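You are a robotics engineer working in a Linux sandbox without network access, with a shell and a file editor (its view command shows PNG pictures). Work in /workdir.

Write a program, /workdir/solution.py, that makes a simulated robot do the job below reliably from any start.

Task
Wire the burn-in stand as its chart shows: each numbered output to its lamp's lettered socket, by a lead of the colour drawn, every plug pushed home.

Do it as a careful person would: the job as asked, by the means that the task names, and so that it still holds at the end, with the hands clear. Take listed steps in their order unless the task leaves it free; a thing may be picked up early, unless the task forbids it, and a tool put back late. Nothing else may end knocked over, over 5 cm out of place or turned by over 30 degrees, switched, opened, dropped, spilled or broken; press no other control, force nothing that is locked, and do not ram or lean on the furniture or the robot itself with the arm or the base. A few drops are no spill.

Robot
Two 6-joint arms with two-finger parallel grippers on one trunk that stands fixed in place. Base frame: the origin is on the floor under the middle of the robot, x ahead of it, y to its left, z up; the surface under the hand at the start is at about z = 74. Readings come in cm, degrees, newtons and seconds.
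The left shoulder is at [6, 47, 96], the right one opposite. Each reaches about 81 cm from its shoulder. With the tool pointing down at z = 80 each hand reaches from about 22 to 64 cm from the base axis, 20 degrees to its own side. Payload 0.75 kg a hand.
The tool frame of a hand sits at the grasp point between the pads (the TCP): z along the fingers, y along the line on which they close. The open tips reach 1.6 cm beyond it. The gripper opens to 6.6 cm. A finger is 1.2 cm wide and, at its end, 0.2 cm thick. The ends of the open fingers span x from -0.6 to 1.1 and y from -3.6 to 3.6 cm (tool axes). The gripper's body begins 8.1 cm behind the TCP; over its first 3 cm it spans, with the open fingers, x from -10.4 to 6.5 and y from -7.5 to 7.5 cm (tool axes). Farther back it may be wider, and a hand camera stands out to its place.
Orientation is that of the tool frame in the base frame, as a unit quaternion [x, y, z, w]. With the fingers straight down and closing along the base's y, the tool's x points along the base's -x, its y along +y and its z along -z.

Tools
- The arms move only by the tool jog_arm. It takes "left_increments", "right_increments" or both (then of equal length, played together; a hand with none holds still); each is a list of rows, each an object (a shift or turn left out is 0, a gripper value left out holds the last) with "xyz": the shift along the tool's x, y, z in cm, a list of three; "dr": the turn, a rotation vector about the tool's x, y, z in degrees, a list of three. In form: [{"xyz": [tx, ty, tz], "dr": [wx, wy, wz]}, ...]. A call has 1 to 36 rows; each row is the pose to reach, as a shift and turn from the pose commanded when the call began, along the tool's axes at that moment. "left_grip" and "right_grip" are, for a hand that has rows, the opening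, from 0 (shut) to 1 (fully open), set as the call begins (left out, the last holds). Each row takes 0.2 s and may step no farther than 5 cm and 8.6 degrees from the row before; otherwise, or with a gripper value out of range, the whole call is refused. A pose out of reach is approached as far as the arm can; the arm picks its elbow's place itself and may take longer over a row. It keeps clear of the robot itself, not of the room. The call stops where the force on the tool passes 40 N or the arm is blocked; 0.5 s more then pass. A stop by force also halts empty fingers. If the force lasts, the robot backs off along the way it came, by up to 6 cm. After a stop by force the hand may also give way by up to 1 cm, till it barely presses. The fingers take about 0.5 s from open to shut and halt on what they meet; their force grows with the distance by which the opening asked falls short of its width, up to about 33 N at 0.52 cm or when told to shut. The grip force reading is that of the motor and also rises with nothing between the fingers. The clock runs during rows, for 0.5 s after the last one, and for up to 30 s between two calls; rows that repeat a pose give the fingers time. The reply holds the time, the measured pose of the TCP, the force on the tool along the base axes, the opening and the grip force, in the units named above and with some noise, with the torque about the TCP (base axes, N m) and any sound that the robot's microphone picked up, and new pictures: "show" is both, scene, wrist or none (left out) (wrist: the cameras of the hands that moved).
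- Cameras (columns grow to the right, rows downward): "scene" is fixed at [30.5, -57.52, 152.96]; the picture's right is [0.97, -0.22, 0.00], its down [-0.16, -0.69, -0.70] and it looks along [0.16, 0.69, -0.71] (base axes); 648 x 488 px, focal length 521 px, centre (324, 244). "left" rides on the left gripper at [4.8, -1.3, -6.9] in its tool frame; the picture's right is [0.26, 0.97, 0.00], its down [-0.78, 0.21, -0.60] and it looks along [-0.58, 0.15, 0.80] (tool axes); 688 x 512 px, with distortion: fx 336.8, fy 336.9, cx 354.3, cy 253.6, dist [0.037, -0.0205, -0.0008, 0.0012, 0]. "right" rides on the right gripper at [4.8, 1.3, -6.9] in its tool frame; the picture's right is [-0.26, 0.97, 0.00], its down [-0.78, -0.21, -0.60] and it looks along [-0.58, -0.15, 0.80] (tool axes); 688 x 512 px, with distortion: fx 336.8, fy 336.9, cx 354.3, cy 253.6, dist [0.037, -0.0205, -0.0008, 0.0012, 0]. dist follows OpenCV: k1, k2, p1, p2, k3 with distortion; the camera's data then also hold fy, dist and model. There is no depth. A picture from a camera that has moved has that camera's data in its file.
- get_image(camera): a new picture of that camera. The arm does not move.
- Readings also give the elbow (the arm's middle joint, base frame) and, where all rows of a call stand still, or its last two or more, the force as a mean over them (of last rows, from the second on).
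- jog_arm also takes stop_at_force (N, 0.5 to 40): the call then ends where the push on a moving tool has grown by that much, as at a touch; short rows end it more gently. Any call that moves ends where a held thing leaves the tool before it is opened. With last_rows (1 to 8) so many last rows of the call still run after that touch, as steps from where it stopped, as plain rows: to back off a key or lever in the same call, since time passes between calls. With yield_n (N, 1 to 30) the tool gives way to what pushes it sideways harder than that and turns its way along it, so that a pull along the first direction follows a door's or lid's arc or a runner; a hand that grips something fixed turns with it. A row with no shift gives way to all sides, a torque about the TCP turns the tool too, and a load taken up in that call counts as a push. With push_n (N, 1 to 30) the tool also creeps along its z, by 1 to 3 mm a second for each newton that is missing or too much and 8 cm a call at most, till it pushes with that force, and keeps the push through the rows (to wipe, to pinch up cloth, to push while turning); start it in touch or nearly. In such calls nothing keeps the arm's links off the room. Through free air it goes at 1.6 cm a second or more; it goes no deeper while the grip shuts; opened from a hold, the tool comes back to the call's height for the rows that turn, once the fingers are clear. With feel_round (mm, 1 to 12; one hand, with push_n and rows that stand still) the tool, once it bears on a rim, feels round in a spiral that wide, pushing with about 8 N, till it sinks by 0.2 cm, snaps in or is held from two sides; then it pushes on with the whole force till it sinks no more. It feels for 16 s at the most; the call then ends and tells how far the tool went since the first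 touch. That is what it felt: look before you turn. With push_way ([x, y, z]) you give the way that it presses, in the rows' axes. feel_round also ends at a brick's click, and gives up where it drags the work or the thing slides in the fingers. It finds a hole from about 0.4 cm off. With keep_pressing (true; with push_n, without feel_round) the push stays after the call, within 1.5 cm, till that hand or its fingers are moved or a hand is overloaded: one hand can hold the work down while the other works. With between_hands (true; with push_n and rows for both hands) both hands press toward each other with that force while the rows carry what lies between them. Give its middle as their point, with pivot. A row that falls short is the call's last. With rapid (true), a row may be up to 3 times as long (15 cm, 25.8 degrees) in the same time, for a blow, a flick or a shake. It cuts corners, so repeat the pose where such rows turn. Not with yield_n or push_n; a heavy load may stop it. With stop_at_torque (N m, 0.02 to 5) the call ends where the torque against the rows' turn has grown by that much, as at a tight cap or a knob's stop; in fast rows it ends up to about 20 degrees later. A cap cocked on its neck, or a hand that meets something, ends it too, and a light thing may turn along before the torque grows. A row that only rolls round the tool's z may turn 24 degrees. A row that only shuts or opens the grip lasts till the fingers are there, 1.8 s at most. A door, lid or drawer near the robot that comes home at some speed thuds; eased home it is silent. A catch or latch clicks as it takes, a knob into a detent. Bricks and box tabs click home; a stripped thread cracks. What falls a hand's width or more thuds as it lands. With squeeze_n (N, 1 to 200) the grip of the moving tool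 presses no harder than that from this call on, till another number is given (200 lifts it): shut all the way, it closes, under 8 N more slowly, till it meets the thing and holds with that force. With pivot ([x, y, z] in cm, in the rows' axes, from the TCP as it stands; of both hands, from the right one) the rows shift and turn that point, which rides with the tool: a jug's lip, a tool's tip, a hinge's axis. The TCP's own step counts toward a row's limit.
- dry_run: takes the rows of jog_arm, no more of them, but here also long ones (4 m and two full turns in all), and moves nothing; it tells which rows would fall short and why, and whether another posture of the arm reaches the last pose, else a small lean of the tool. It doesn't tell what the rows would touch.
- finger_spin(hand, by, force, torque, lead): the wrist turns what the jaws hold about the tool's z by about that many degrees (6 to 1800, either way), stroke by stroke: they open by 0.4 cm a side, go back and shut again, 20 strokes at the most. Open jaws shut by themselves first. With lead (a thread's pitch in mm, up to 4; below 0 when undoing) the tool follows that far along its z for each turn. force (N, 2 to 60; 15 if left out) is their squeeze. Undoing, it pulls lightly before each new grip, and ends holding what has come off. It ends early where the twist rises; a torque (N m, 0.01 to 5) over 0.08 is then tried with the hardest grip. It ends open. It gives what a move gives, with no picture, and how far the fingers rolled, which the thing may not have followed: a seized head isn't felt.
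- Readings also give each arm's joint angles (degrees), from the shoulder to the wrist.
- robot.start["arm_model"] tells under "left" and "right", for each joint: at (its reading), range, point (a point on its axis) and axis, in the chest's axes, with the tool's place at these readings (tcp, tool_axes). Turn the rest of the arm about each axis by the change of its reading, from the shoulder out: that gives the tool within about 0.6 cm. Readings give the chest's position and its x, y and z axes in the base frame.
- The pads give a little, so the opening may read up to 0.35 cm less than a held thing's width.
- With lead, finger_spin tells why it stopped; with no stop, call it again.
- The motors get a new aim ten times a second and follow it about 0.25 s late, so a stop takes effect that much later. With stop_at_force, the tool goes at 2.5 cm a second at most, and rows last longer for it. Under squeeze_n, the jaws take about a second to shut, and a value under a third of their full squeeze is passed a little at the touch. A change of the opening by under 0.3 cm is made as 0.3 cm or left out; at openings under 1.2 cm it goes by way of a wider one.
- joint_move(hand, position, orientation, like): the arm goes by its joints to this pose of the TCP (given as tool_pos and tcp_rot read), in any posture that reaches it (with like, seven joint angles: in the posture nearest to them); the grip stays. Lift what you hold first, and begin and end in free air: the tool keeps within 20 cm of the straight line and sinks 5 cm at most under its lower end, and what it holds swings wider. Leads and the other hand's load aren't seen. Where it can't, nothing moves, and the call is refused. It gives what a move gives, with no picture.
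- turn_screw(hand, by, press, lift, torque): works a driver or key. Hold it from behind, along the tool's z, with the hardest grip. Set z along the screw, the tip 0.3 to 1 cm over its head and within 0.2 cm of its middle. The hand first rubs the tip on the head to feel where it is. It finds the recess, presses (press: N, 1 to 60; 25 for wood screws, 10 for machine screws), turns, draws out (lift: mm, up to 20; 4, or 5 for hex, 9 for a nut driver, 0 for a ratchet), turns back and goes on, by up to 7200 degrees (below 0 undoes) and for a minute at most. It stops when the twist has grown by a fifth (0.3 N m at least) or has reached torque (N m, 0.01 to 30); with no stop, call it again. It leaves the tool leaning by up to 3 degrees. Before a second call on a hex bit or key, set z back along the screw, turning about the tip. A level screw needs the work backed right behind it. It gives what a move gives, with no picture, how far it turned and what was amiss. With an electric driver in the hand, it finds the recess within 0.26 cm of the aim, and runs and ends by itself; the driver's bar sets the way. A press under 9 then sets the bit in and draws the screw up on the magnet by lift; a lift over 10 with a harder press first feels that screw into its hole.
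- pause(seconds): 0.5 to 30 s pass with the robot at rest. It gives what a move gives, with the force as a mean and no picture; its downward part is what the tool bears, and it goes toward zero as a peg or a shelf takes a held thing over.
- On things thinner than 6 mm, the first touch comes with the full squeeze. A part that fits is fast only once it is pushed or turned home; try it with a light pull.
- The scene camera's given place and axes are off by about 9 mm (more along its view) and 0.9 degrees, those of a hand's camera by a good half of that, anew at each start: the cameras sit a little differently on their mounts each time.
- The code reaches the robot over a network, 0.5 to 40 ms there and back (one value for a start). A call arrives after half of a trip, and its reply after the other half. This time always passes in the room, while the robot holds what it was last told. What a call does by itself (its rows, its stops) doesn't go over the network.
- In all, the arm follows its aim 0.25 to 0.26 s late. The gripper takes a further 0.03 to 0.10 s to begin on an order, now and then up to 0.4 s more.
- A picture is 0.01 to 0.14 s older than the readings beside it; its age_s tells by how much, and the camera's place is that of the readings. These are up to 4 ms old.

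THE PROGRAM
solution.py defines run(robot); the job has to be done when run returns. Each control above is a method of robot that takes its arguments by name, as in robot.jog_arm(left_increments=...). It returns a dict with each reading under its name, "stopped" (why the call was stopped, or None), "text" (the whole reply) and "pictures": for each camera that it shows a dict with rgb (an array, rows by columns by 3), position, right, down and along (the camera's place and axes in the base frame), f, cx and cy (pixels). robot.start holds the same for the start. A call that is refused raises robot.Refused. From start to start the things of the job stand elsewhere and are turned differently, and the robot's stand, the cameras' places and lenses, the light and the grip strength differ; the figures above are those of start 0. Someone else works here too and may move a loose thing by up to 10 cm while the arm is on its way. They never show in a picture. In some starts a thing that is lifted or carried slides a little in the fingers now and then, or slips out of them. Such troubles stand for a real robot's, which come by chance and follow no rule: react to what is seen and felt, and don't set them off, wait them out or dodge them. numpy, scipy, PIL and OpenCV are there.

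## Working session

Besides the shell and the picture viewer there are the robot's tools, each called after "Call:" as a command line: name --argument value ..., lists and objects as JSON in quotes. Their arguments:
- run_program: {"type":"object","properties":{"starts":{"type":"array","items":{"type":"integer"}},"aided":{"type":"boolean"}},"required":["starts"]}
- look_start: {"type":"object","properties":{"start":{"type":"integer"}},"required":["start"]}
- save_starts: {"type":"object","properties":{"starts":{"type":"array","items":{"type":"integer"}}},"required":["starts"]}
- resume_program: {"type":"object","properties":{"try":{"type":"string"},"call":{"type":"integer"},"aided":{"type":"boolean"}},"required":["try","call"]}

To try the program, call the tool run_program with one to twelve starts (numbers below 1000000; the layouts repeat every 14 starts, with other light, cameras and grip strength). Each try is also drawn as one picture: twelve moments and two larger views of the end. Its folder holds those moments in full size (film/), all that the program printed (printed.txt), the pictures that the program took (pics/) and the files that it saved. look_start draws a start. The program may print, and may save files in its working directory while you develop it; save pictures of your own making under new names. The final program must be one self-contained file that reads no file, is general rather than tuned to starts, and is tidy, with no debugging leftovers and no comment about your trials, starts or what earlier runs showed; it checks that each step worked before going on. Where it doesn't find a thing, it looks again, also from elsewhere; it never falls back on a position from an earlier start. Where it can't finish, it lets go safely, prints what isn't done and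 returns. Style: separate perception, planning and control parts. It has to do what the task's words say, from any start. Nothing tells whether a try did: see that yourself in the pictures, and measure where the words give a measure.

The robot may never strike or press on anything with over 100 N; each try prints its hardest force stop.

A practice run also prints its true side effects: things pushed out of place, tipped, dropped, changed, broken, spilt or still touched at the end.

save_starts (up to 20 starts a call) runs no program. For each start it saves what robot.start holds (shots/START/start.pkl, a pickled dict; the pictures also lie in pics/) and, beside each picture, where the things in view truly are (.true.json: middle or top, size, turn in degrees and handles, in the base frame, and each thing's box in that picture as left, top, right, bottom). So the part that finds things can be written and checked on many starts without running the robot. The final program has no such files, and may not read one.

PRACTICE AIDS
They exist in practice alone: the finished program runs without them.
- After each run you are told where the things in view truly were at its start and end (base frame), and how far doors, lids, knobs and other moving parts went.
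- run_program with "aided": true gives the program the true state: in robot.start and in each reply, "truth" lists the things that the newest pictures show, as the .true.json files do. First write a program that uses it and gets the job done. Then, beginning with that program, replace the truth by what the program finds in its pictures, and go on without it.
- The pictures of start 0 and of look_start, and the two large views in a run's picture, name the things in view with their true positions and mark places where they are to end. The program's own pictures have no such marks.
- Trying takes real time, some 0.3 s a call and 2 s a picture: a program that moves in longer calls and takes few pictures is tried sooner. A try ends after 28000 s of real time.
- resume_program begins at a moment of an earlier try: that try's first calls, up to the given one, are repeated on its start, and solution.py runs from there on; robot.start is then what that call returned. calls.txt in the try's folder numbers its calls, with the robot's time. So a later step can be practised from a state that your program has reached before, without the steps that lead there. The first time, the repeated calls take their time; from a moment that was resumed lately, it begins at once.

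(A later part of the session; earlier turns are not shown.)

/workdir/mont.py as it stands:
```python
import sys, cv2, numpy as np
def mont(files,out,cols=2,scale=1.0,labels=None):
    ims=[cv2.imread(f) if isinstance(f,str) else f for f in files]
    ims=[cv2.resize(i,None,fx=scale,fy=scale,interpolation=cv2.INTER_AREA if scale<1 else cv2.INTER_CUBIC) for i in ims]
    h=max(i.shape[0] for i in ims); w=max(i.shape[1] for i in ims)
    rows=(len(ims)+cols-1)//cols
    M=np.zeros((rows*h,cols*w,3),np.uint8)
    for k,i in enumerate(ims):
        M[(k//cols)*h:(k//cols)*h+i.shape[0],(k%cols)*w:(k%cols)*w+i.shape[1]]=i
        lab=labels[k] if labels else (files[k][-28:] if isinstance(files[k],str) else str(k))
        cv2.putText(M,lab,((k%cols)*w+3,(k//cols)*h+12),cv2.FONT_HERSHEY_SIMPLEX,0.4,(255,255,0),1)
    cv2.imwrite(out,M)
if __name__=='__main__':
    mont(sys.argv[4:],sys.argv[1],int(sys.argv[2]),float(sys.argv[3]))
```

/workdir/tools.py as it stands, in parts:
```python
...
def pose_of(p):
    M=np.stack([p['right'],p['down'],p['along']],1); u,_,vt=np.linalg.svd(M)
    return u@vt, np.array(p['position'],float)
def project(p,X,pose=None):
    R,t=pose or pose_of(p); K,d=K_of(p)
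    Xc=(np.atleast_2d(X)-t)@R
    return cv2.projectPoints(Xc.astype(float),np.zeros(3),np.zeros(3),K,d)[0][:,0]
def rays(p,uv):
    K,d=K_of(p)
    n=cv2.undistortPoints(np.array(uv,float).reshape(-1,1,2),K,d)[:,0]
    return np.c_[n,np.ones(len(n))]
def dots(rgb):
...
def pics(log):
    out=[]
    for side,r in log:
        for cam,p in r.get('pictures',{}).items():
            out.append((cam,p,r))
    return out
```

Call:
run_program --starts '[0,14]' --aided true

```text
start 0: the program ran to its end; ended at 168 s after 114 calls; force stops 0; side effects: none; picture: runs/004_start0/film.png
truly, at the start (base frame, cm): red lead middle [30.0, 19.2, 74.3]; red plug middle [39.2, 21.5, 74.6], turned -90.0 degrees; red plug middle [39.2, 16.9, 74.6], turned -90.0 degrees; yellow lead middle [26.1, 29.4, 74.3]; yellow plug middle [35.5, 31.0, 74.6], turned -94.0 degrees; yellow plug middle [35.2, 26.4, 74.6], turned -94.0 degrees; yellow lead middle [29.3, -17.2, 74.4]; yellow plug middle [38.4, -14.8, 74.7], turned -90.0 degrees; yellow plug middle [38.7, -19.5, 74.6], turned -91.0 degrees; red lead middle [28.6, 37.7, 74.3]; red plug middle [35.4, 44.4, 74.6], turned -59.0 degrees; red plug middle [37.7, 40.5, 74.6], turned -59.0 degrees; yellow lead middle [35.9, 14.0, 74.3]; yellow plug middle [45.5, 15.9, 74.6], turned -102.0 degrees; yellow plug middle [44.6, 11.4, 74.6], turned -102.0 degrees; red lead middle [33.3, 1.1, 74.3]
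truly, at the end (base frame, cm): red lead middle [30.0, 19.2, 74.3]; red plug middle [39.2, 21.5, 74.6], turned -90.0 degrees; red plug middle [39.2, 16.9, 74.6], turned -90.0 degrees; yellow lead middle [26.1, 29.4, 74.3]; yellow plug middle [35.5, 31.0, 74.6], turned -94.0 degrees; yellow plug middle [35.2, 26.4, 74.6], turned -94.0 degrees; yellow lead middle [29.3, -17.2, 74.4]; yellow plug middle [38.4, -14.8, 74.7], turned -90.0 degrees; yellow plug middle [38.7, -19.5, 74.6], turned -91.0 degrees; red lead middle [28.6, 37.7, 74.3]; red plug middle [35.4, 44.4, 74.6], turned -59.0 degrees; red plug middle [37.7, 40.5, 74.6], turned -59.0 degrees; yellow lead middle [35.9, 14.0, 74.3]; yellow plug middle [45.5, 15.9, 74.6], turned -102.0 degrees; yellow plug middle [44.6, 11.4, 74.6], turned -102.0 degrees; red lead middle [33.3, 1.1, 74.3]
9, 30.6, 77.0] F [1.0, 0.5, 1.5] w 6.59 0.0 stop None wall 134.7
 right t 133.9 [32.49 -1.93 83.17] joints [74.4, 45.3, 0.0, 74.6, -45.1, 71.0, 104.7] F [-1.0, -3.3, 1.6] w 6.59 0.0 stop None wall 137.1
[-0.5   0.42 -0.02] [-0.41  0.33 -0.05]
[-0.19 -0.27 -0.12] [-0.04 -0.08 -0.19]
[-0.07 -0.31 -0.28] [-0.13 -0.31 -0.48]
 right t 138.6 [34.61 -8.99 88.2 ] joints [59.9, 19.8, 0.0, 102.1, -24.8, 42.6, 66.9] F [1.6, 3.0, -1.7] w 6.59 0.0 stop None wall 144.0
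 right t 140.1 [40.84 -5.85 87.66] joints [58.8, 35.9, 0.0, 76.3, -28.7, 61.4, 82.7] F [-2.5, -3.2, 1.0] w 6.59 0.1 stop None wall 146.2
 right t 141.6 [ 38.15 -15.36  85.84] joints [59.6, 23.7, 0.0, 106.5, -49.3, 50.8, 103.7] F [2.1, 2.5, -1.7] w 6.59 0.1 stop None wall 148.3
 right t 142.7 [ 41.62 -16.56  84.95] joints [52.5, 25.3, 0.0, 103.2, -42.4, 46.3, 94.2] F [-2.1, -2.5, -0.5] w 6.59 0.1 stop None wall 150.0
[-0.51  0.25  0.12] [-0.27  0.19 -0.02]
[ 0.26 -0.1   0.25] [-0.08 -0.07 -0.02]
[-0.32  0.17 -0.15] [-0.09  0.16  0.05]
 right t 147.0 [ 33.97 -13.96  85.35] joints [60.2, 16.9, 0.0, 115.6, -41.9, 35.9, 87.7] F [1.4, 1.6, -0.3] w 6.59 0.0 stop None wall 157.2
 right t 148.1 [ 34.   -11.57  86.72] joints [60.2, 18.7, 0.0, 107.5, -29.9, 41.9, 84.0] F [-2.0, -2.3, 0.0] w 6.59 0.1 stop None wall 159.0
 right t 150.4 [ 39.68 -26.13  84.63] joints [34.9, 8.1, 0.0, 136.8, -113.5, 6.7, 130.3] F [1.4, 1.4, -0.8] w 6.59 0.1 stop None wall 161.5
 right t 152.3 [ 34.03 -15.64  85.32] joints [59.8, 17.3, 0.0, 114.2, -38.7, 42.3, 82.2] F [-1.8, -2.9, 0.5] w 6.59 0.1 stop None wall 163.8
[-0.27 -0.06 -0.03] [0.   0.   0.01]
[ 0.34  0.17 -0.23] [ 0.    0.13 -0.35]
[ 0.2   0.23 -0.03] [ 0.16  0.28 -0.11]
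 right t 156.9 [ 35.47 -29.8   89.58] joints [37.2, -6.4, 0.0, 136.0, -26.1, 28.0, 52.8] F [1.6, 2.1, 0.0] w 6.59 0.1 stop None wall 171.0
 right t 159.1 [ 34.33 -11.04  86.5 ] joints [62.4, 20.4, 0.0, 106.9, -38.2, 43.1, 93.3] F [-1.4, -3.3, 0.9] w 6.59 0.0 stop None wall 173.1
 right t 160.6 [ 33.87 -19.15  81.76] joints [56.5, 18.6, 0.0, 121.1, -42.5, 35.5, 107.9] F [1.3, 1.6, -0.9] w 6.59 0.1 stop None wall 175.0
 right t 162.3 [ 39.81 -27.79  82.35] joints [37.5, 12.7, 0.0, 131.9, -62.0, 17.6, 87.8] F [1.7, 2.2, -1.4] w 6.59 0.0 stop None wall 176.9
[-0.22  0.27  0.04] [-0.03 -0.02  0.01]
[-0.04  0.02 -0.06] [-0.05  0.01 -0.01]
[ 0.18  0.09 -0.1 ] [-0.02  0.03  0.01]
 right t 166.2 [ 37.55 -25.33  87.15] joints [49.2, 6.2, 0.0, 132.7, -67.7, 31.8, 102.6] F [2.1, 2.2, -0.7] w 6.59 0.1 stop None wall 182.6

start 14: the program ran to its end; ended at 168 s after 114 calls; force stops 0; side effects: none; picture: runs/004_start14/film.png
truly, at the start (base frame, cm): red lead middle [30.0, 19.2, 74.3]; red plug middle [39.2, 21.5, 74.6], turned -90.0 degrees; red plug middle [39.2, 16.9, 74.6], turned -90.0 degrees; yellow lead middle [26.1, 29.4, 74.3]; yellow plug middle [35.5, 31.0, 74.6], turned -94.0 degrees; yellow plug middle [35.2, 26.4, 74.6], turned -94.0 degrees; yellow lead middle [29.3, -17.2, 74.4]; yellow plug middle [38.4, -14.8, 74.7], turned -90.0 degrees; yellow plug middle [38.7, -19.5, 74.6], turned -91.0 degrees; red lead middle [28.6, 37.7, 74.3]; red plug middle [35.4, 44.4, 74.6], turned -59.0 degrees; red plug middle [37.7, 40.5, 74.6], turned -59.0 degrees; yellow lead middle [35.9, 14.0, 74.3]; yellow plug middle [45.5, 15.9, 74.6], turned -102.0 degrees; yellow plug middle [44.6, 11.4, 74.6], turned -102.0 degrees; red lead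 middle [33.3, 1.1, 74.3]
truly, at the end (base frame, cm): red lead middle [30.0, 19.2, 74.3]; red plug middle [39.2, 21.5, 74.6], turned -90.0 degrees; red plug middle [39.2, 16.9, 74.6], turned -90.0 degrees; yellow lead middle [26.1, 29.4, 74.3]; yellow plug middle [35.5, 31.0, 74.6], turned -94.0 degrees; yellow plug middle [35.2, 26.4, 74.6], turned -94.0 degrees; yellow lead middle [29.3, -17.2, 74.4]; yellow plug middle [38.4, -14.8, 74.7], turned -90.0 degrees; yellow plug middle [38.7, -19.5, 74.6], turned -91.0 degrees; red lead middle [28.6, 37.7, 74.3]; red plug middle [35.4, 44.4, 74.6], turned -59.0 degrees; red plug middle [37.7, 40.5, 74.6], turned -59.0 degrees; yellow lead middle [35.9, 14.0, 74.3]; yellow plug middle [45.5, 15.9, 74.6], turned -102.0 degrees; yellow plug middle [44.6, 11.4, 74.6], turned -102.0 degrees; red lead middle [33.3, 1.1, 74.3]
30.8, 76.0] F [0.1, -0.3, 0.3] w 6.56 0.1 stop None wall 129.8
 right t 134.0 [32.42 -1.95 83.14] joints [74.5, 45.4, 0.0, 74.3, -44.9, 71.4, 105.3] F [-1.1, -4.5, 1.3] w 6.56 0.0 stop None wall 132.6
[-0.5   0.42 -0.02] [-0.38  0.29  0.04]
[-0.19 -0.27 -0.12] [-0.02  0.02 -0.08]
[-0.07 -0.31 -0.28] [-0.19 -0.4  -0.63]
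 right t 138.7 [34.7  -9.02 88.33] joints [59.7, 19.7, 0.0, 101.8, -24.5, 43.0, 66.3] F [1.9, 2.9, -0.5] w 6.56 0.0 stop None wall 139.0
 right t 140.2 [40.87 -5.72 87.48] joints [58.8, 36.3, 0.0, 76.0, -28.8, 61.4, 82.8] F [-1.8, -3.5, 0.4] w 6.56 0.1 stop None wall 140.7
 right t 141.8 [ 38.17 -15.36  85.84] joints [59.5, 23.6, 0.0, 106.7, -49.3, 50.3, 103.4] F [1.3, 3.0, -1.3] w 6.56 0.1 stop None wall 142.8
 right t 142.9 [ 41.66 -16.45  85.09] joints [52.6, 25.3, 0.0, 103.0, -42.4, 46.4, 94.2] F [-1.4, -2.7, -0.6] w 6.56 0.0 stop None wall 144.4
[-0.51  0.25  0.12] [-0.2   0.18 -0.01]
[ 0.26 -0.1   0.25] [-0.07 -0.07 -0.04]
[-0.32  0.17 -0.15] [-0.02  0.01  0.02]
 right t 147.2 [ 33.89 -13.84  85.25] joints [60.3, 17.1, 0.0, 115.4, -41.8, 35.9, 87.7] F [2.2, 2.2, -0.9] w 6.56 0.1 stop None wall 151.1
 right t 148.3 [ 33.86 -11.54  86.74] joints [60.3, 18.5, 0.0, 107.7, -30.1, 41.8, 84.4] F [-1.4, -2.7, -0.6] w 6.56 0.1 stop None wall 152.8
 right t 150.5 [ 39.79 -26.06  84.61] joints [34.9, 8.3, 0.0, 136.5, -113.1, 6.6, 129.5] F [2.5, 2.1, -0.9] w 6.56 0.0 stop None wall 155.2
 right t 152.3 [ 34.15 -15.95  85.22] joints [59.3, 17.1, 0.0, 114.8, -39.1, 41.6, 82.6] F [-1.5, -2.7, 0.2] w 6.56 0.0 stop None wall 157.3
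[-0.27 -0.06 -0.03] [-0.06  0.04  0.01]
[ 0.34  0.17 -0.23] [ 0.05  0.16 -0.27]
[ 0.2   0.23 -0.03] [ 0.21  0.29 -0.01]
 right t 157.1 [ 35.25 -29.8   89.62] joints [37.6, -6.6, 0.0, 136.1, -26.2, 28.7, 52.9] F [2.4, 2.3, -0.7] w 6.56 0.0 stop None wall 164.2
 right t 159.2 [ 34.49 -10.93  86.43] joints [62.4, 20.8, 0.0, 106.5, -38.6, 43.3, 93.9] F [-1.0, -3.3, 0.7] w 6.56 0.0 stop None wall 166.3
 right t 160.7 [ 33.82 -19.    81.89] joints [56.6, 18.3, 0.0, 121.1, -42.2, 35.5, 107.6] F [2.2, 1.8, -0.3] w 6.56 0.1 stop None wall 168.0
 right t 162.4 [ 39.94 -27.81  82.34] joints [37.3, 12.9, 0.0, 131.6, -61.3, 17.7, 87.1] F [3.1, 1.6, -1.9] w 6.56 0.0 stop None wall 170.0
[-0.22  0.27  0.04] [-0.06 -0.01  0.05]
[-0.04  0.02 -0.06] [-0.01  0.14  0.04]
[ 0.18  0.09 -0.1 ] [0.   0.03 0.  ]
 right t 166.4 [ 37.33 -25.55  87.  ] joints [49.6, 6.2, 0.0, 133.2, -68.3, 32.4, 103.4] F [2.1, 1.4, -2.1] w 6.56 0.1 stop None wall 175.8
```

```bash
cd /workdir; cat >> tools.py <<'E'
from scipy.optimize import least_squares
np.set_printoptions(precision=2,suppress=True,linewidth=170)
PITCH,BACK,UP=9.0,5.955,5.84
HOLES=np.array([[0,(3.5-i)*PITCH,0] for i in range(8)]+[[BACK,(3.5-i)*PITCH,UP] for i in range(8)])
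def stand_pts(g,X=HOLES):
    return X@Rot.from_euler('z',g[3],degrees=True).as_matrix().T+g[:3]
def pnp(p,X,pose0,D=None,maxang=7):
    """rotation-hypothesis association, then refinement; returns pose, idx, uv, rms"""
    D=dots(p['rgb']) if D is None else D
    if len(D)<2: return None
    R0,t0=pose0
    rd=rays(p,D[:,:2]); rd/=np.linalg.norm(rd,axis=1)[:,None]
    Xc=(X-t0)@R0; dist=np.linalg.norm(Xc,axis=1); rx=Xc/dist[:,None]
    size=D[:,2][None]*2*Xc[:,2][:,None]/p['f']
    cand=[(i,j) for i in range(len(X)) for j in range(len(D)) if rx[i]@rd[j]>np.cos(np.radians(maxang)) and 0.5<size[i,j]<1.1]
    best=None
    for a,(i,j) in enumerate(cand):
        for (k,l) in cand[a+1:]:
            if i==k or j==l: continue
            Q,_=Rot.align_vectors(rd[[j,l]],rx[[i,k]])
            if Q.magnitude()>np.radians(maxang+1): continue
            rq=Q.apply(rx)
            m={}
            for (u,v) in cand:
                e=np.degrees(np.arccos(min(1,rq[u]@rd[v])))
                if e<1.5 and (u not in m or e<m[u][1]): m[u]=(v,e)
            sc=sum(2-e for v,e in m.values())
            if best is None or sc>best[0]: best=(sc,m)
    if best is None: return None
    idx=list(best[1]); jj=[best[1][i][0] for i in idx]
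    def pose(e): return Rot.from_rotvec(e[:3],degrees=True).as_matrix()@R0,t0+e[3:]
    while len(idx)>=3:
        uv=D[jj,:2]
        s=least_squares(lambda e:np.r_[((project(p,X[idx],pose(e))-uv)/0.05).ravel(),e[:3]/4,e[3:]/1],np.zeros(6))
        r=np.linalg.norm(s.fun[:-6].reshape(-1,2),axis=1)*0.05
        if r.max()<0.15: 
            return pose(s.x),idx,uv,np.sqrt(np.diag(np.linalg.inv(s.jac.T@s.jac)))
        k=r.argmax(); idx.pop(k); jj.pop(k)
    return None
def fk(m,q):
    R=np.eye(3); t=np.zeros(3); axes=[]; pts=[]
    for j in range(7):
        a=np.array(m['axis'][j],float); c=np.array(m['point'][j],float)
        if j!=2: a/=np.linalg.norm(a)
        axes.append(R@a); pts.append(R@c+t+[0,0,96])
        Q=Rot.from_rotvec(a*(q[j]-m['at'][j]),degrees=True).as_matrix()
        t=R@(c-Q@c)+t; R=R@Q
    u,_,vt=np.linalg.svd(np.array(m['tool_axes']).T)
    return R@u@vt, R@np.array(m['tcp'])+t+[0,0,96], np.array(axes), np.array(pts)
E
cat > an3.py <<'E'
from tools import *
import sys
for run in ['004_start0','004_start14']:
    log=pickle.load(open(f'runs/{run}/log.pkl','rb'))
    model=log[0][1]['arm_model']
    X=stand_pts([50.82,5.93,77.0,-2])
    out=[]
    for cam,p,r in pics(log[2:]):
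        s=pnp(p,X,pose_of(p))
        q=r[cam+'_joint angles']; Rf,tf,_,_=fk(model[cam],q)
        Rm=Rot.from_quat(r[cam+'_tcp_rot']).as_matrix()
        if s is None: continue
        R0,t0=pose_of(p)
        out.append((cam,{k:v for k,v in p.items() if k!='rgb'},{k:v for k,v in r.items() if k!='pictures'},s))
        if run.endswith('t0') and len(out)%3==0: print(cam,np.array(q),len(s[1]),Rot.from_matrix(s[0][0]@R0.T).as_rotvec(degrees=True),s[0][1]-t0,'sd',s[3].max().round(2),'fk',tf-r[cam+'_tool_pos'],Rot.from_matrix(Rf@Rm.T).as_rotvec(degrees=True))
    pickle.dump((model,out),open(f'tmp/{run}.pkl','wb'))
E
python3 an3.py; python3 mont.py tmp/m1.png 3 0.95 $(ls runs/004_start0/pics/*left.png | head -7 | tail -6)
```

```text
left [ 60.   18.2   0.  100.1 -27.8  53.4  76.1] 6 [-4.07  0.99  1.6 ] [-0.46  0.32  0.15] sd 0.09 fk [ 0.   -0.04  0.02] [-0.05  0.03 -0.08]
left [ 36.7   4.    0.  127.1 -27.1  19.5  41.3] 8 [-4.53 -0.16  2.01] [0.42 0.31 0.15] sd 0.04 fk [0.02 0.03 0.01] [-0.03  0.02  0.07]
left [ 69.3  26.3   0.   96.  -45.8  62.3 107.5] 8 [-4.    1.52  1.05] [-0.85  0.47 -0.13] sd 0.04 fk [-0.    0.04 -0.08] [0.1  0.   0.12]
left [ 48.5   4.4   0.  125.6 -33.   45.   89.8] 5 [-4.14  0.25  1.96] [-0.08  0.24  0.19] sd 0.06 fk [-0.    0.01 -0.  ] [ 0.04  0.01 -0.02]
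left [ 43.    6.    0.  133.3 -38.4  35.   86.4] 4 [-3.95 -0.16  2.38] [0.14 0.2  0.02] sd 0.07 fk [-0.03  0.02 -0.  ] [-0.04  0.01 -0.02]
left [ 46.3  13.    0.  124.2 -52.7  39.6 100.1] 5 [-4.26  0.39  1.83] [-0.13  0.21 -0.04] sd 0.05 fk [ 0.   -0.01 -0.03] [ 0.08  0.06 -0.1 ]
left [ 45.7  13.    0.  125.2 -53.8  38.7 101.1] 5 [-4.25  0.36  1.9 ] [-0.09  0.17 -0.03] sd 0.04 fk [-0.04 -0.02 -0.04] [-0.04 -0.06 -0.12]
left [ 61.5  19.    0.  113.4 -40.2  37.8  84.1] 6 [-3.98  1.38  1.87] [-0.4   0.46  0.09] sd 0.06 fk [ 0.02  0.   -0.03] [0.01 0.03 0.02]
left [ 37.1   8.6   0.  125.3 -50.2  35.5  85.3] 5 [-4.46 -0.12  1.67] [0.11 0.13 0.03] sd 0.05 fk [ 0.02 -0.01 -0.01] [-0.12  0.03  0.03]
left [ 52.8  23.1   0.   99.2 -29.3  36.6  62.2] 8 [-4.38  0.97  1.59] [-0.23  0.28  0.21] sd 0.04 fk [0.01 0.04 0.01] [ 0.    0.01 -0.  ]
left [ 58.1   6.1   0.  127.6 -65.2  34.2  97.5] 8 [-4.14  1.98  1.26] [-0.34  0.56 -0.12] sd 0.05 fk [ 0.01 -0.03  0.02] [-0.05 -0.02 -0.05]
left [ 47.2  20.3   0.  110.7 -29.8  40.2  85.2] 6 [-4.06  0.14  2.17] [-0.09  0.12  0.2 ] sd 0.04 fk [ 0.03 -0.06  0.04] [-0.11 -0.06 -0.03]
left [ 65.1  16.5   0.  117.  -56.1  41.7 102.6] 6 [-3.98  1.91  1.46] [-0.55  0.57 -0.09] sd 0.05 fk [-0.01 -0.02 -0.  ] [-0.06  0.05 -0.13]
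left [ 64.3  16.9   0.  117.8 -57.6  40.5 103.5] 6 [-3.94  1.92  1.51] [-0.53  0.56 -0.09] sd 0.05 fk [ 0.03  0.02 -0.01] [ 0.13 -0.04  0.01]
right [ 63.5  36.7   0.   73.1 -34.8  70.2  88. ] 6 [-0.93  2.57  1.75] [-0.43 -0.2  -0.09] sd 0.05 fk [0.02 0.   0.03] [-0.03 -0.02  0.01]
right [ 39.8   9.    0.  129.7 -75.8  20.4  92.6] 5 [-1.6   0.54  0.17] [-1.23 -0.39  0.08] sd 0.05 fk [ 0.01 -0.03 -0.  ] [-0.    0.09 -0.01]
right [ 49.6  17.8   0.  117.5 -33.3  39.4  78.1] 4 [0.07 1.2  1.06] [-0.9  -0.05  0.11] sd 0.06 fk [-0.02 -0.03  0.03] [-0.07 -0.03 -0.1 ]
right [ 49.6  18.3   0.  117.4 -33.8  38.8  78.8] 4 [-0.04  1.21  0.98] [-0.95 -0.07  0.1 ] sd 0.05 fk [ 0.02 -0.    0.07] [-0.06 -0.01  0.01]
right [ 63.8  22.5   0.  116.5 -55.3  39.   99.6] 5 [-1.86  1.5   0.63] [-0.71 -0.12 -0.05] sd 0.05 fk [0.01 0.02 0.03] [0.16 0.03 0.01]
right [ 42.1   5.3   0.  126.5 -50.4  28.8  75.5] 5 [-1.02  0.62  0.72] [-1.2  -0.24  0.08] sd 0.07 fk [-0.02  0.05 -0.02] [-0.09 -0.02  0.03]
right [ 52.7  25.3   0.   94.  -34.   54.6  89.2] 5 [-0.37  1.86  1.48] [-0.76 -0.33  0.05] sd 0.05 fk [ 0.02 -0.02 -0.02] [-0.06 -0.05 -0.  ]
right [ 74.9  45.8   0.   73.6 -44.8  71.7 104.8] 6 [-2.25  3.2   0.83] [-0.24 -0.07 -0.29] sd 0.05 fk [0.03 0.02 0.01] [0.08 0.01 0.04]
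right [ 59.9  19.8   0.  102.1 -24.8  42.6  66.9] 5 [-0.3   0.39  1.41] [-0.49  0.03  0.01] sd 0.08 fk [-0.01  0.01 -0.03] [-0.01  0.1  -0.08]
right [ 52.5  25.3   0.  103.2 -42.4  46.3  94.2] 5 [-0.8   1.82  0.99] [-0.84 -0.35  0.01] sd 0.04 fk [0.03 0.   0.02] [-0.04 -0.07 -0.09]
right [ 53.2  25.4   0.  103.1 -42.   46.9  94.2] 5 [-0.79  1.84  1.04] [-0.82 -0.33  0.01] sd 0.04 fk [-0.   -0.   -0.06] [-0.01  0.09  0.03]
right [  34.9    8.1    0.   136.8 -113.5    6.7  130.3] 5 [-1.62 -0.06  0.09] [-1.25 -0.37  0.08] sd 0.05 fk [-0.01  0.01  0.  ] [ 0.05 -0.03 -0.09]
right [ 59.8  18.    0.  113.9 -38.7  42.1  82.2] 6 [-0.81  1.39  0.99] [-0.8   0.03 -0.01] sd 0.05 fk [0.   0.01 0.01] [0.01 0.06 0.13]
right [ 62.4  20.4   0.  106.9 -38.2  43.1  93.3] 4 [-0.88  1.38  1.19] [-0.62 -0.07  0.08] sd 0.13 fk [ 0.01  0.02 -0.  ] [-0.05 -0.04 -0.11]
right [ 37.6  12.7   0.  131.9 -62.   17.8  87.8] 3 [-0.79  0.2   0.53] [-1.19 -0.24  0.05] sd 0.12 fk [-0.    0.01 -0.01] [ 0.02 -0.04 -0.08]
right [ 49.2   6.2   0.  132.7 -67.7  31.8 102.6] 5 [-1.74  1.33  0.37] [-1.3  -0.22 -0.05] sd 0.06 fk [0.03 0.   0.02] [ 0.13  0.01 -0.08]
```

View /workdir/tmp/m1.png

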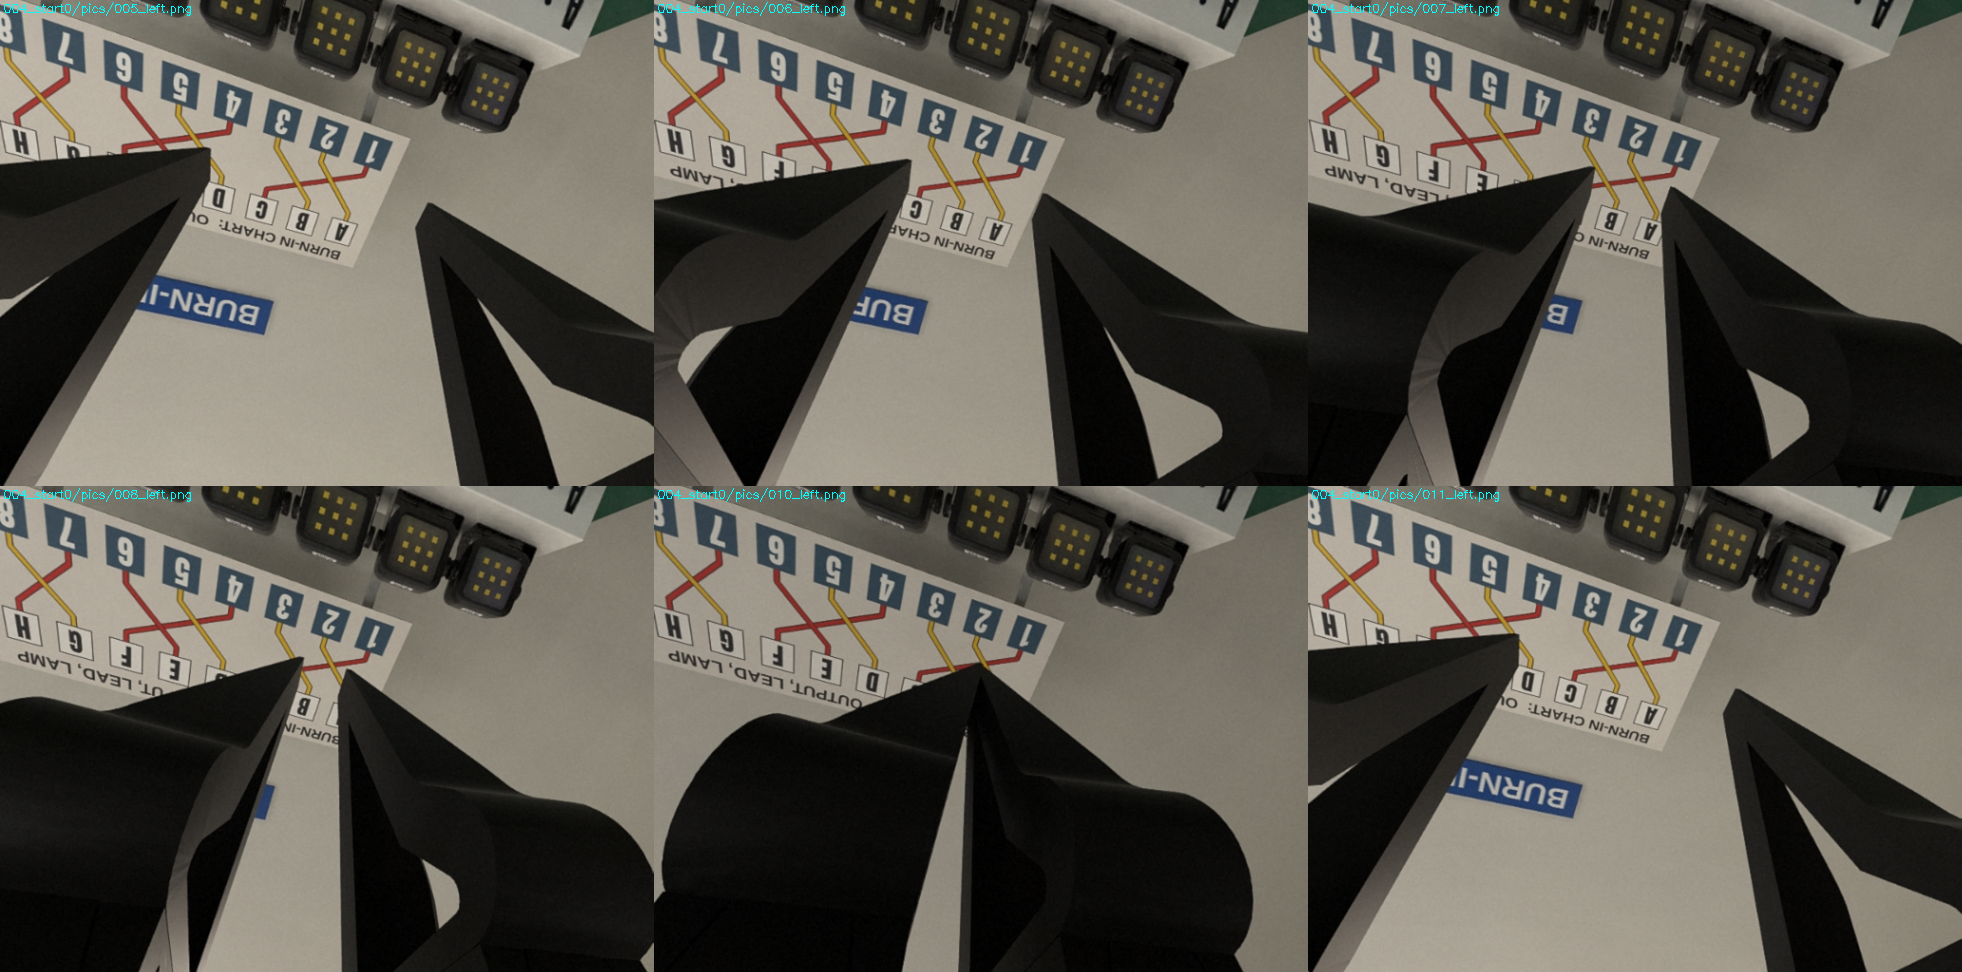

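```bash
cd /workdir; cat > an4.py <<'E'
from tools import *
J=[0,1,3,4,5,6]
def grav(axes,pts,tcp):
    # rough masses
    el,wr=pts[3],pts[5]
    ms=[(1,0.8,(pts[1]+el)/2),(3,0.35,(el+pts[4])/2),(4,0.45,(pts[4]+wr)/2),(5,0.9,wr+(tcp-wr)*0.45)]
    tau=np.zeros(7)
    for j in J:
        for k,m,c in ms:
            if k>=j: tau[j]+=axes[j]@np.cross((c-pts[j])/100,[0,0,-9.81*m])
    return tau[J]
for run in ['004_start0','004_start14']:
    model,out=pickle.load(open(f'tmp/{run}.pkl','rb'))
    out=[o for o in out if len(o[3][1])>=4]
    pre=[]
    for cam,p,r,s in out:
        Rm=Rot.from_quat(r[cam+'_tcp_rot']).as_matrix(); tm=np.array(r[cam+'_tool_pos'])
        Rf,tf,ax,pt=fk(model[cam],r[cam+'_joint angles'])
        pre.append((Rm,tm,ax[J],pt[J],grav(ax,pt,tf)))
    for mode in ['off','off+sag','off+sag+play']:
        def campose(v,i):
            cam,p,r,s=out[i]; Rm,tm,ax,pt,tau=pre[i]
            w=v[7:][(cam=='right')*24:][:24]
            dq=np.radians(w[:6]+w[6:12]*tau*('sag' in mode)+w[18:24]*np.tanh(tau/0.1)*('play' in mode))
            R,t=pose_of(p)
            t=t+Rm@w[12:15]; R=R@Rot.from_rotvec(w[15:18],degrees=True).as_matrix()
            for j in range(5,-1,-1):
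                Q=Rot.from_rotvec(ax[j]*dq[j]).as_matrix(); R=Q@R; t=Q@(t-pt[j])+pt[j]
            return R,t
        def errs(v):
            E=[]
            for i,(cam,p,r,s) in enumerate(out):
                R,t=campose(v,i)
                Rs,ts=s[0]
                Q=Rot.from_rotvec(v[3:6],degrees=True).as_matrix(); c=np.array([50.82,5.93,77])
                Rs=Q@Rs; ts=Q@(ts-c)*(1+v[6]/100)+c+v[:3]
                E.append(np.r_[Rot.from_matrix(R@Rs.T).as_rotvec(degrees=True),t-ts])
            return np.array(E)
        sd=np.r_[1,1,1,2,2,2,2,np.tile(np.r_[[3]*6,[1]*6,[.5]*3,[.6]*3,[1]*6],2)]
        s=least_squares(lambda v:np.r_[(errs(v)/[.1,.1,.1,.05,.05,.05]).ravel(),v/sd],np.zeros(55))
        E=errs(s.x)
        print(run,mode,'rms',E.std(0),'max',abs(E).max(0),'\n stand',s.x[:7])
        for k in (0,1): w=s.x[7+24*k:31+24*k]; print('  off',w[:6],'sag',w[6:12],'cam',w[12:18],'play',w[18:])
print(np.array([p[4] for p in pre]).mean(0),np.array([p[4] for p in pre]).std(0))
E
python3 an4.py
```

```text
004_start0 off rms [0.05 0.05 0.05 0.02 0.02 0.03] max [0.2  0.2  0.24 0.07 0.11 0.13] 
 stand [ 0.25  0.22 -0.07  0.22  0.46  1.75 -0.09]
  off [-0.57  0.14 -0.23  2.71 -2.13  2.17] sag [ 0. -0. -0. -0. -0.  0.] cam [ 0.15  0.55 -0.29 -0.19  0.36  0.03] play [-0. -0. -0. -0. -0.  0.]
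  off [-1.11 -0.03  0.21  2.69 -1.14 -5.5 ] sag [-0. -0. -0. -0.  0. -0.] cam [-0.18 -0.08 -0.09 -0.04  0.24 -0.08] play [0. 0. 0. 0. 0. 0.]
004_start0 off+sag rms [0.05 0.04 0.04 0.02 0.02 0.03] max [0.19 0.17 0.25 0.07 0.09 0.12] 
 stand [ 0.22  0.21 -0.02  0.19  0.44  1.73 -0.15]
  off [-0.55  0.16 -0.33  2.62 -2.14  2.21] sag [-0.   -0.01  0.05  0.32 -0.11  0.  ] cam [ 0.13  0.54 -0.31 -0.19  0.32  0.01] play [ 0. -0. -0.  0.  0. -0.]
  off [-1.06 -0.39  0.2   2.65 -1.19 -5.4 ] sag [-0.    0.03  0.03 -0.34 -0.24  0.  ] cam [-0.16 -0.07 -0.06  0.07  0.08 -0.19] play [0. 0. 0. 0. 0. 0.]
004_start0 off+sag+play rms [0.05 0.04 0.04 0.02 0.02 0.03] max [0.19 0.17 0.25 0.07 0.1  0.12] 
 stand [ 0.22  0.2  -0.02  0.18  0.45  1.73 -0.14]
  off [-0.55  0.16 -0.29  2.54 -2.12  2.19] sag [ 0.   -0.01  0.04  0.23 -0.25 -0.  ] cam [ 0.13  0.53 -0.31 -0.21  0.3   0.  ] play [ 0.    0.02 -0.03  0.14  0.04  0.  ]
  off [-1.06 -0.35  0.19  2.66 -1.19 -5.4 ] sag [-0.    0.03  0.02 -0.33 -0.41 -0.  ] cam [-0.16 -0.07 -0.06  0.07  0.08 -0.19] play [ 0.   -0.04  0.02 -0.01  0.03  0.  ]
004_start14 off rms [0.05 0.05 0.05 0.02 0.03 0.03] max [0.26 0.22 0.31 0.06 0.17 0.13] 
 stand [ 0.28  0.1  -0.05  0.23  0.43  1.68 -0.08]
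  off [-0.44  0.1  -0.19  2.73 -2.14  2.58] sag [-0.  0. -0.  0. -0. -0.] cam [ 0.32  0.12 -0.18  0.31  0.58  0.24] play [-0. -0.  0. -0. -0.  0.]
  off [-1.16 -0.01  0.21  2.73 -1.1  -5.91] sag [0. 0. 0. 0. 0. 0.] cam [-0.13  0.3   0.6   0.35  0.4  -0.03] play [0. 0. 0. 0. 0. 0.]
004_start14 off+sag rms [0.04 0.04 0.04 0.02 0.03 0.03] max [0.22 0.17 0.28 0.06 0.17 0.12] 
 stand [ 0.25  0.09  0.03  0.19  0.41  1.67 -0.12]
  off [-0.43  0.08 -0.21  2.69 -2.12  2.58] sag [ 0.   -0.    0.02  0.26 -0.03 -0.  ] cam [ 0.29  0.12 -0.22  0.3   0.54  0.21] play [-0. -0.  0.  0. -0.  0.]
  off [-1.1  -0.43  0.27  2.73 -1.16 -5.82] sag [-0.    0.03 -0.   -0.54 -0.3  -0.  ] cam [-0.1   0.29  0.61  0.48  0.21 -0.16] play [0. 0. 0. 0. 0. 0.]
004_start14 off+sag+play rms [0.04 0.04 0.04 0.02 0.03 0.03] max [0.22 0.18 0.28 0.06 0.17 0.12] 
 stand [ 0.25  0.08  0.03  0.19  0.42  1.66 -0.11]
  off [-0.44  0.1  -0.18  2.66 -2.1   2.55] sag [-0.   -0.01  0.01  0.23 -0.3   0.  ] cam [ 0.29  0.11 -0.23  0.29  0.51  0.2 ] play [ 0.    0.01 -0.02  0.08  0.07  0.  ]
  off [-1.11 -0.38  0.25  2.75 -1.16 -5.82] sag [-0.    0.03 -0.   -0.52 -0.29  0.  ] cam [-0.1   0.29  0.61  0.48  0.21 -0.16] play [ 0.   -0.04  0.03 -0.03 -0.    0.  ]
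[ 0.    6.3   3.33  0.26 -0.01  0.  ] [0.   1.17 0.28 0.09 0.12 0.  ]
```

```bash
cd /workdir; cat > an5.py <<'E'
from tools import *
J=[0,1,3,4,5,6]
MOUNT={}
data=[]
for run in ['004_start0','004_start14']:
    model,out=pickle.load(open(f'tmp/{run}.pkl','rb'))
    out=[o for o in out if len(o[3][1])>=4]
    pre=[]
    for cam,p,r,s in out:
        Rm=Rot.from_quat(r[cam+'_tcp_rot']).as_matrix(); tm=np.array(r[cam+'_tool_pos'])
        Rf,tf,ax,pt=fk(model[cam],r[cam+'_joint angles'])
        pre.append((Rm,tm,ax[J],pt[J]))
    for cam in ('left','right'):
        ms=np.array([np.r_[pr[0].T@(pose_of(o[1])[1]-pr[1]),(pr[0].T@pose_of(o[1])[0]).T.ravel()] for o,pr in zip(out,pre) if o[0]==cam])
        print(cam,ms.mean(0).round(4).tolist(),ms.std(0).max())
    def campose(v,i):
        cam,p,r,s=out[i]; Rm,tm,ax,pt=pre[i]
        w=v[9:][(cam=='right')*12:][:12]
        dq=np.radians(w[:6])
        R,t=pose_of(p)
        t=t+Rm@w[6:9]; R=R@Rot.from_rotvec(w[9:12],degrees=True).as_matrix()
        for j in range(5,-1,-1):
            Q=Rot.from_rotvec(ax[j]*dq[j]).as_matrix(); R=Q@R; t=Q@(t-pt[j])+pt[j]
        return R,t
    def errs(v):
        E=[]
        H=np.array([[0,(3.5-i)*v[4],0] for i in range(8)]+[[v[5],(3.5-i)*v[4],v[6]] for i in range(8)])
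        X=H@Rot.from_euler('xyz',[v[7],v[8],v[3]],degrees=True).as_matrix().T+v[:3]
        for i,(cam,p,r,s) in enumerate(out):
            E.append(project(p,X[s[1]],campose(v,i))-s[2])
        return np.concatenate(E)
    v0=np.r_[51,6,77,0,9,6,5.8,0,0,np.zeros(24)]
    for tilt in (1e-4,1):
        sd=np.r_[5,5,5,5,1,1,1,tilt,1e-4,np.tile(np.r_[[3]*6,[.5]*3,[.6]*3],2)]
        s=least_squares(lambda v:np.r_[(errs(v)/0.5).ravel(),(v-v0)/sd],v0)
        print(run,s.x[:9].round(3).tolist(),errs(s.x).std(0),'\n',s.x[9:21],'\n',s.x[21:])
E
python3 an5.py
python3 - <<'E'
import cv2,glob,numpy as np
from mont import mont
ims=[]
for run in ['004_start0','004_start14']:
  for side in ['left','right']:
    fs=sorted(glob.glob(f'/workdir/runs/{run}/pics/*_{side}.png'))
    M=np.max([cv2.imread(f) for f in fs[6:14]],0)
    ims.append(M)
mont(ims,'/workdir/tmp/m1.png',2,1.2)
E
```

```text
left [4.7914, -1.2013, -6.9584, 0.2565, 0.9666, 0.0003, -0.7758, 0.206, -0.5964, -0.5765, 0.1527, 0.8027] 0.020103058257265768
right [4.8062, 1.3015, -6.8212, -0.2556, 0.9668, 0.0004, -0.776, -0.2049, -0.5966, -0.5767, -0.1529, 0.8026] 0.020258947097348722
004_start0 [51.194, 6.057, 76.831, -0.289, 9.007, 6.008, 5.799, 0.0, 0.0] [0.34 0.24] 
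 [-0.59  0.07 -0.24  2.64 -2.18  2.    0.22  0.54 -0.09 -0.15  0.42 -0.26] 
 [-1.29  0.21  0.    2.68 -1.11 -5.41 -0.2  -0.11 -0.25  0.06  0.27 -0.35]
004_start0 [51.207, 6.036, 76.806, -0.262, 9.007, 6.016, 5.793, 0.145, 0.0] [0.32 0.23] 
 [-0.59  0.26 -0.34  2.66 -2.15  1.98  0.16  0.5  -0.18 -0.14  0.44 -0.22] 
 [-1.33  0.13  0.04  2.67 -1.14 -5.42 -0.13 -0.11 -0.13  0.07  0.29 -0.3 ]
left [4.6941, -1.2552, -6.9051, 0.2573, 0.9663, -0.0007, -0.7748, 0.2059, -0.5977, -0.5775, 0.1544, 0.8017] 0.02741008067088633
right [4.8353, 1.2108, -6.7944, -0.2548, 0.967, -0.0011, -0.7752, -0.205, -0.5975, -0.578, -0.1514, 0.8019] 0.02575153062636369
004_start14 [51.22, 5.972, 76.848, -0.35, 8.999, 5.992, 5.797, 0.0, -0.0] [0.32 0.22] 
 [-0.47  0.04 -0.2   2.67 -2.17  2.19  0.36  0.11  0.03  0.38  0.76 -0.22] 
 [-1.26  0.13  0.05  2.71 -1.11 -6.04 -0.18  0.3   0.53  0.47  0.21 -0.16]
004_start14 [51.229, 5.959, 76.834, -0.327, 8.999, 5.995, 5.794, 0.146, 0.0] [0.28 0.2 ] 
 [-0.47  0.22 -0.3   2.69 -2.15  2.2   0.29  0.09 -0.08  0.39  0.77 -0.16] 
 [-1.3   0.02  0.11  2.7  -1.14 -6.12 -0.11  0.3   0.65  0.47  0.19 -0.05]
```

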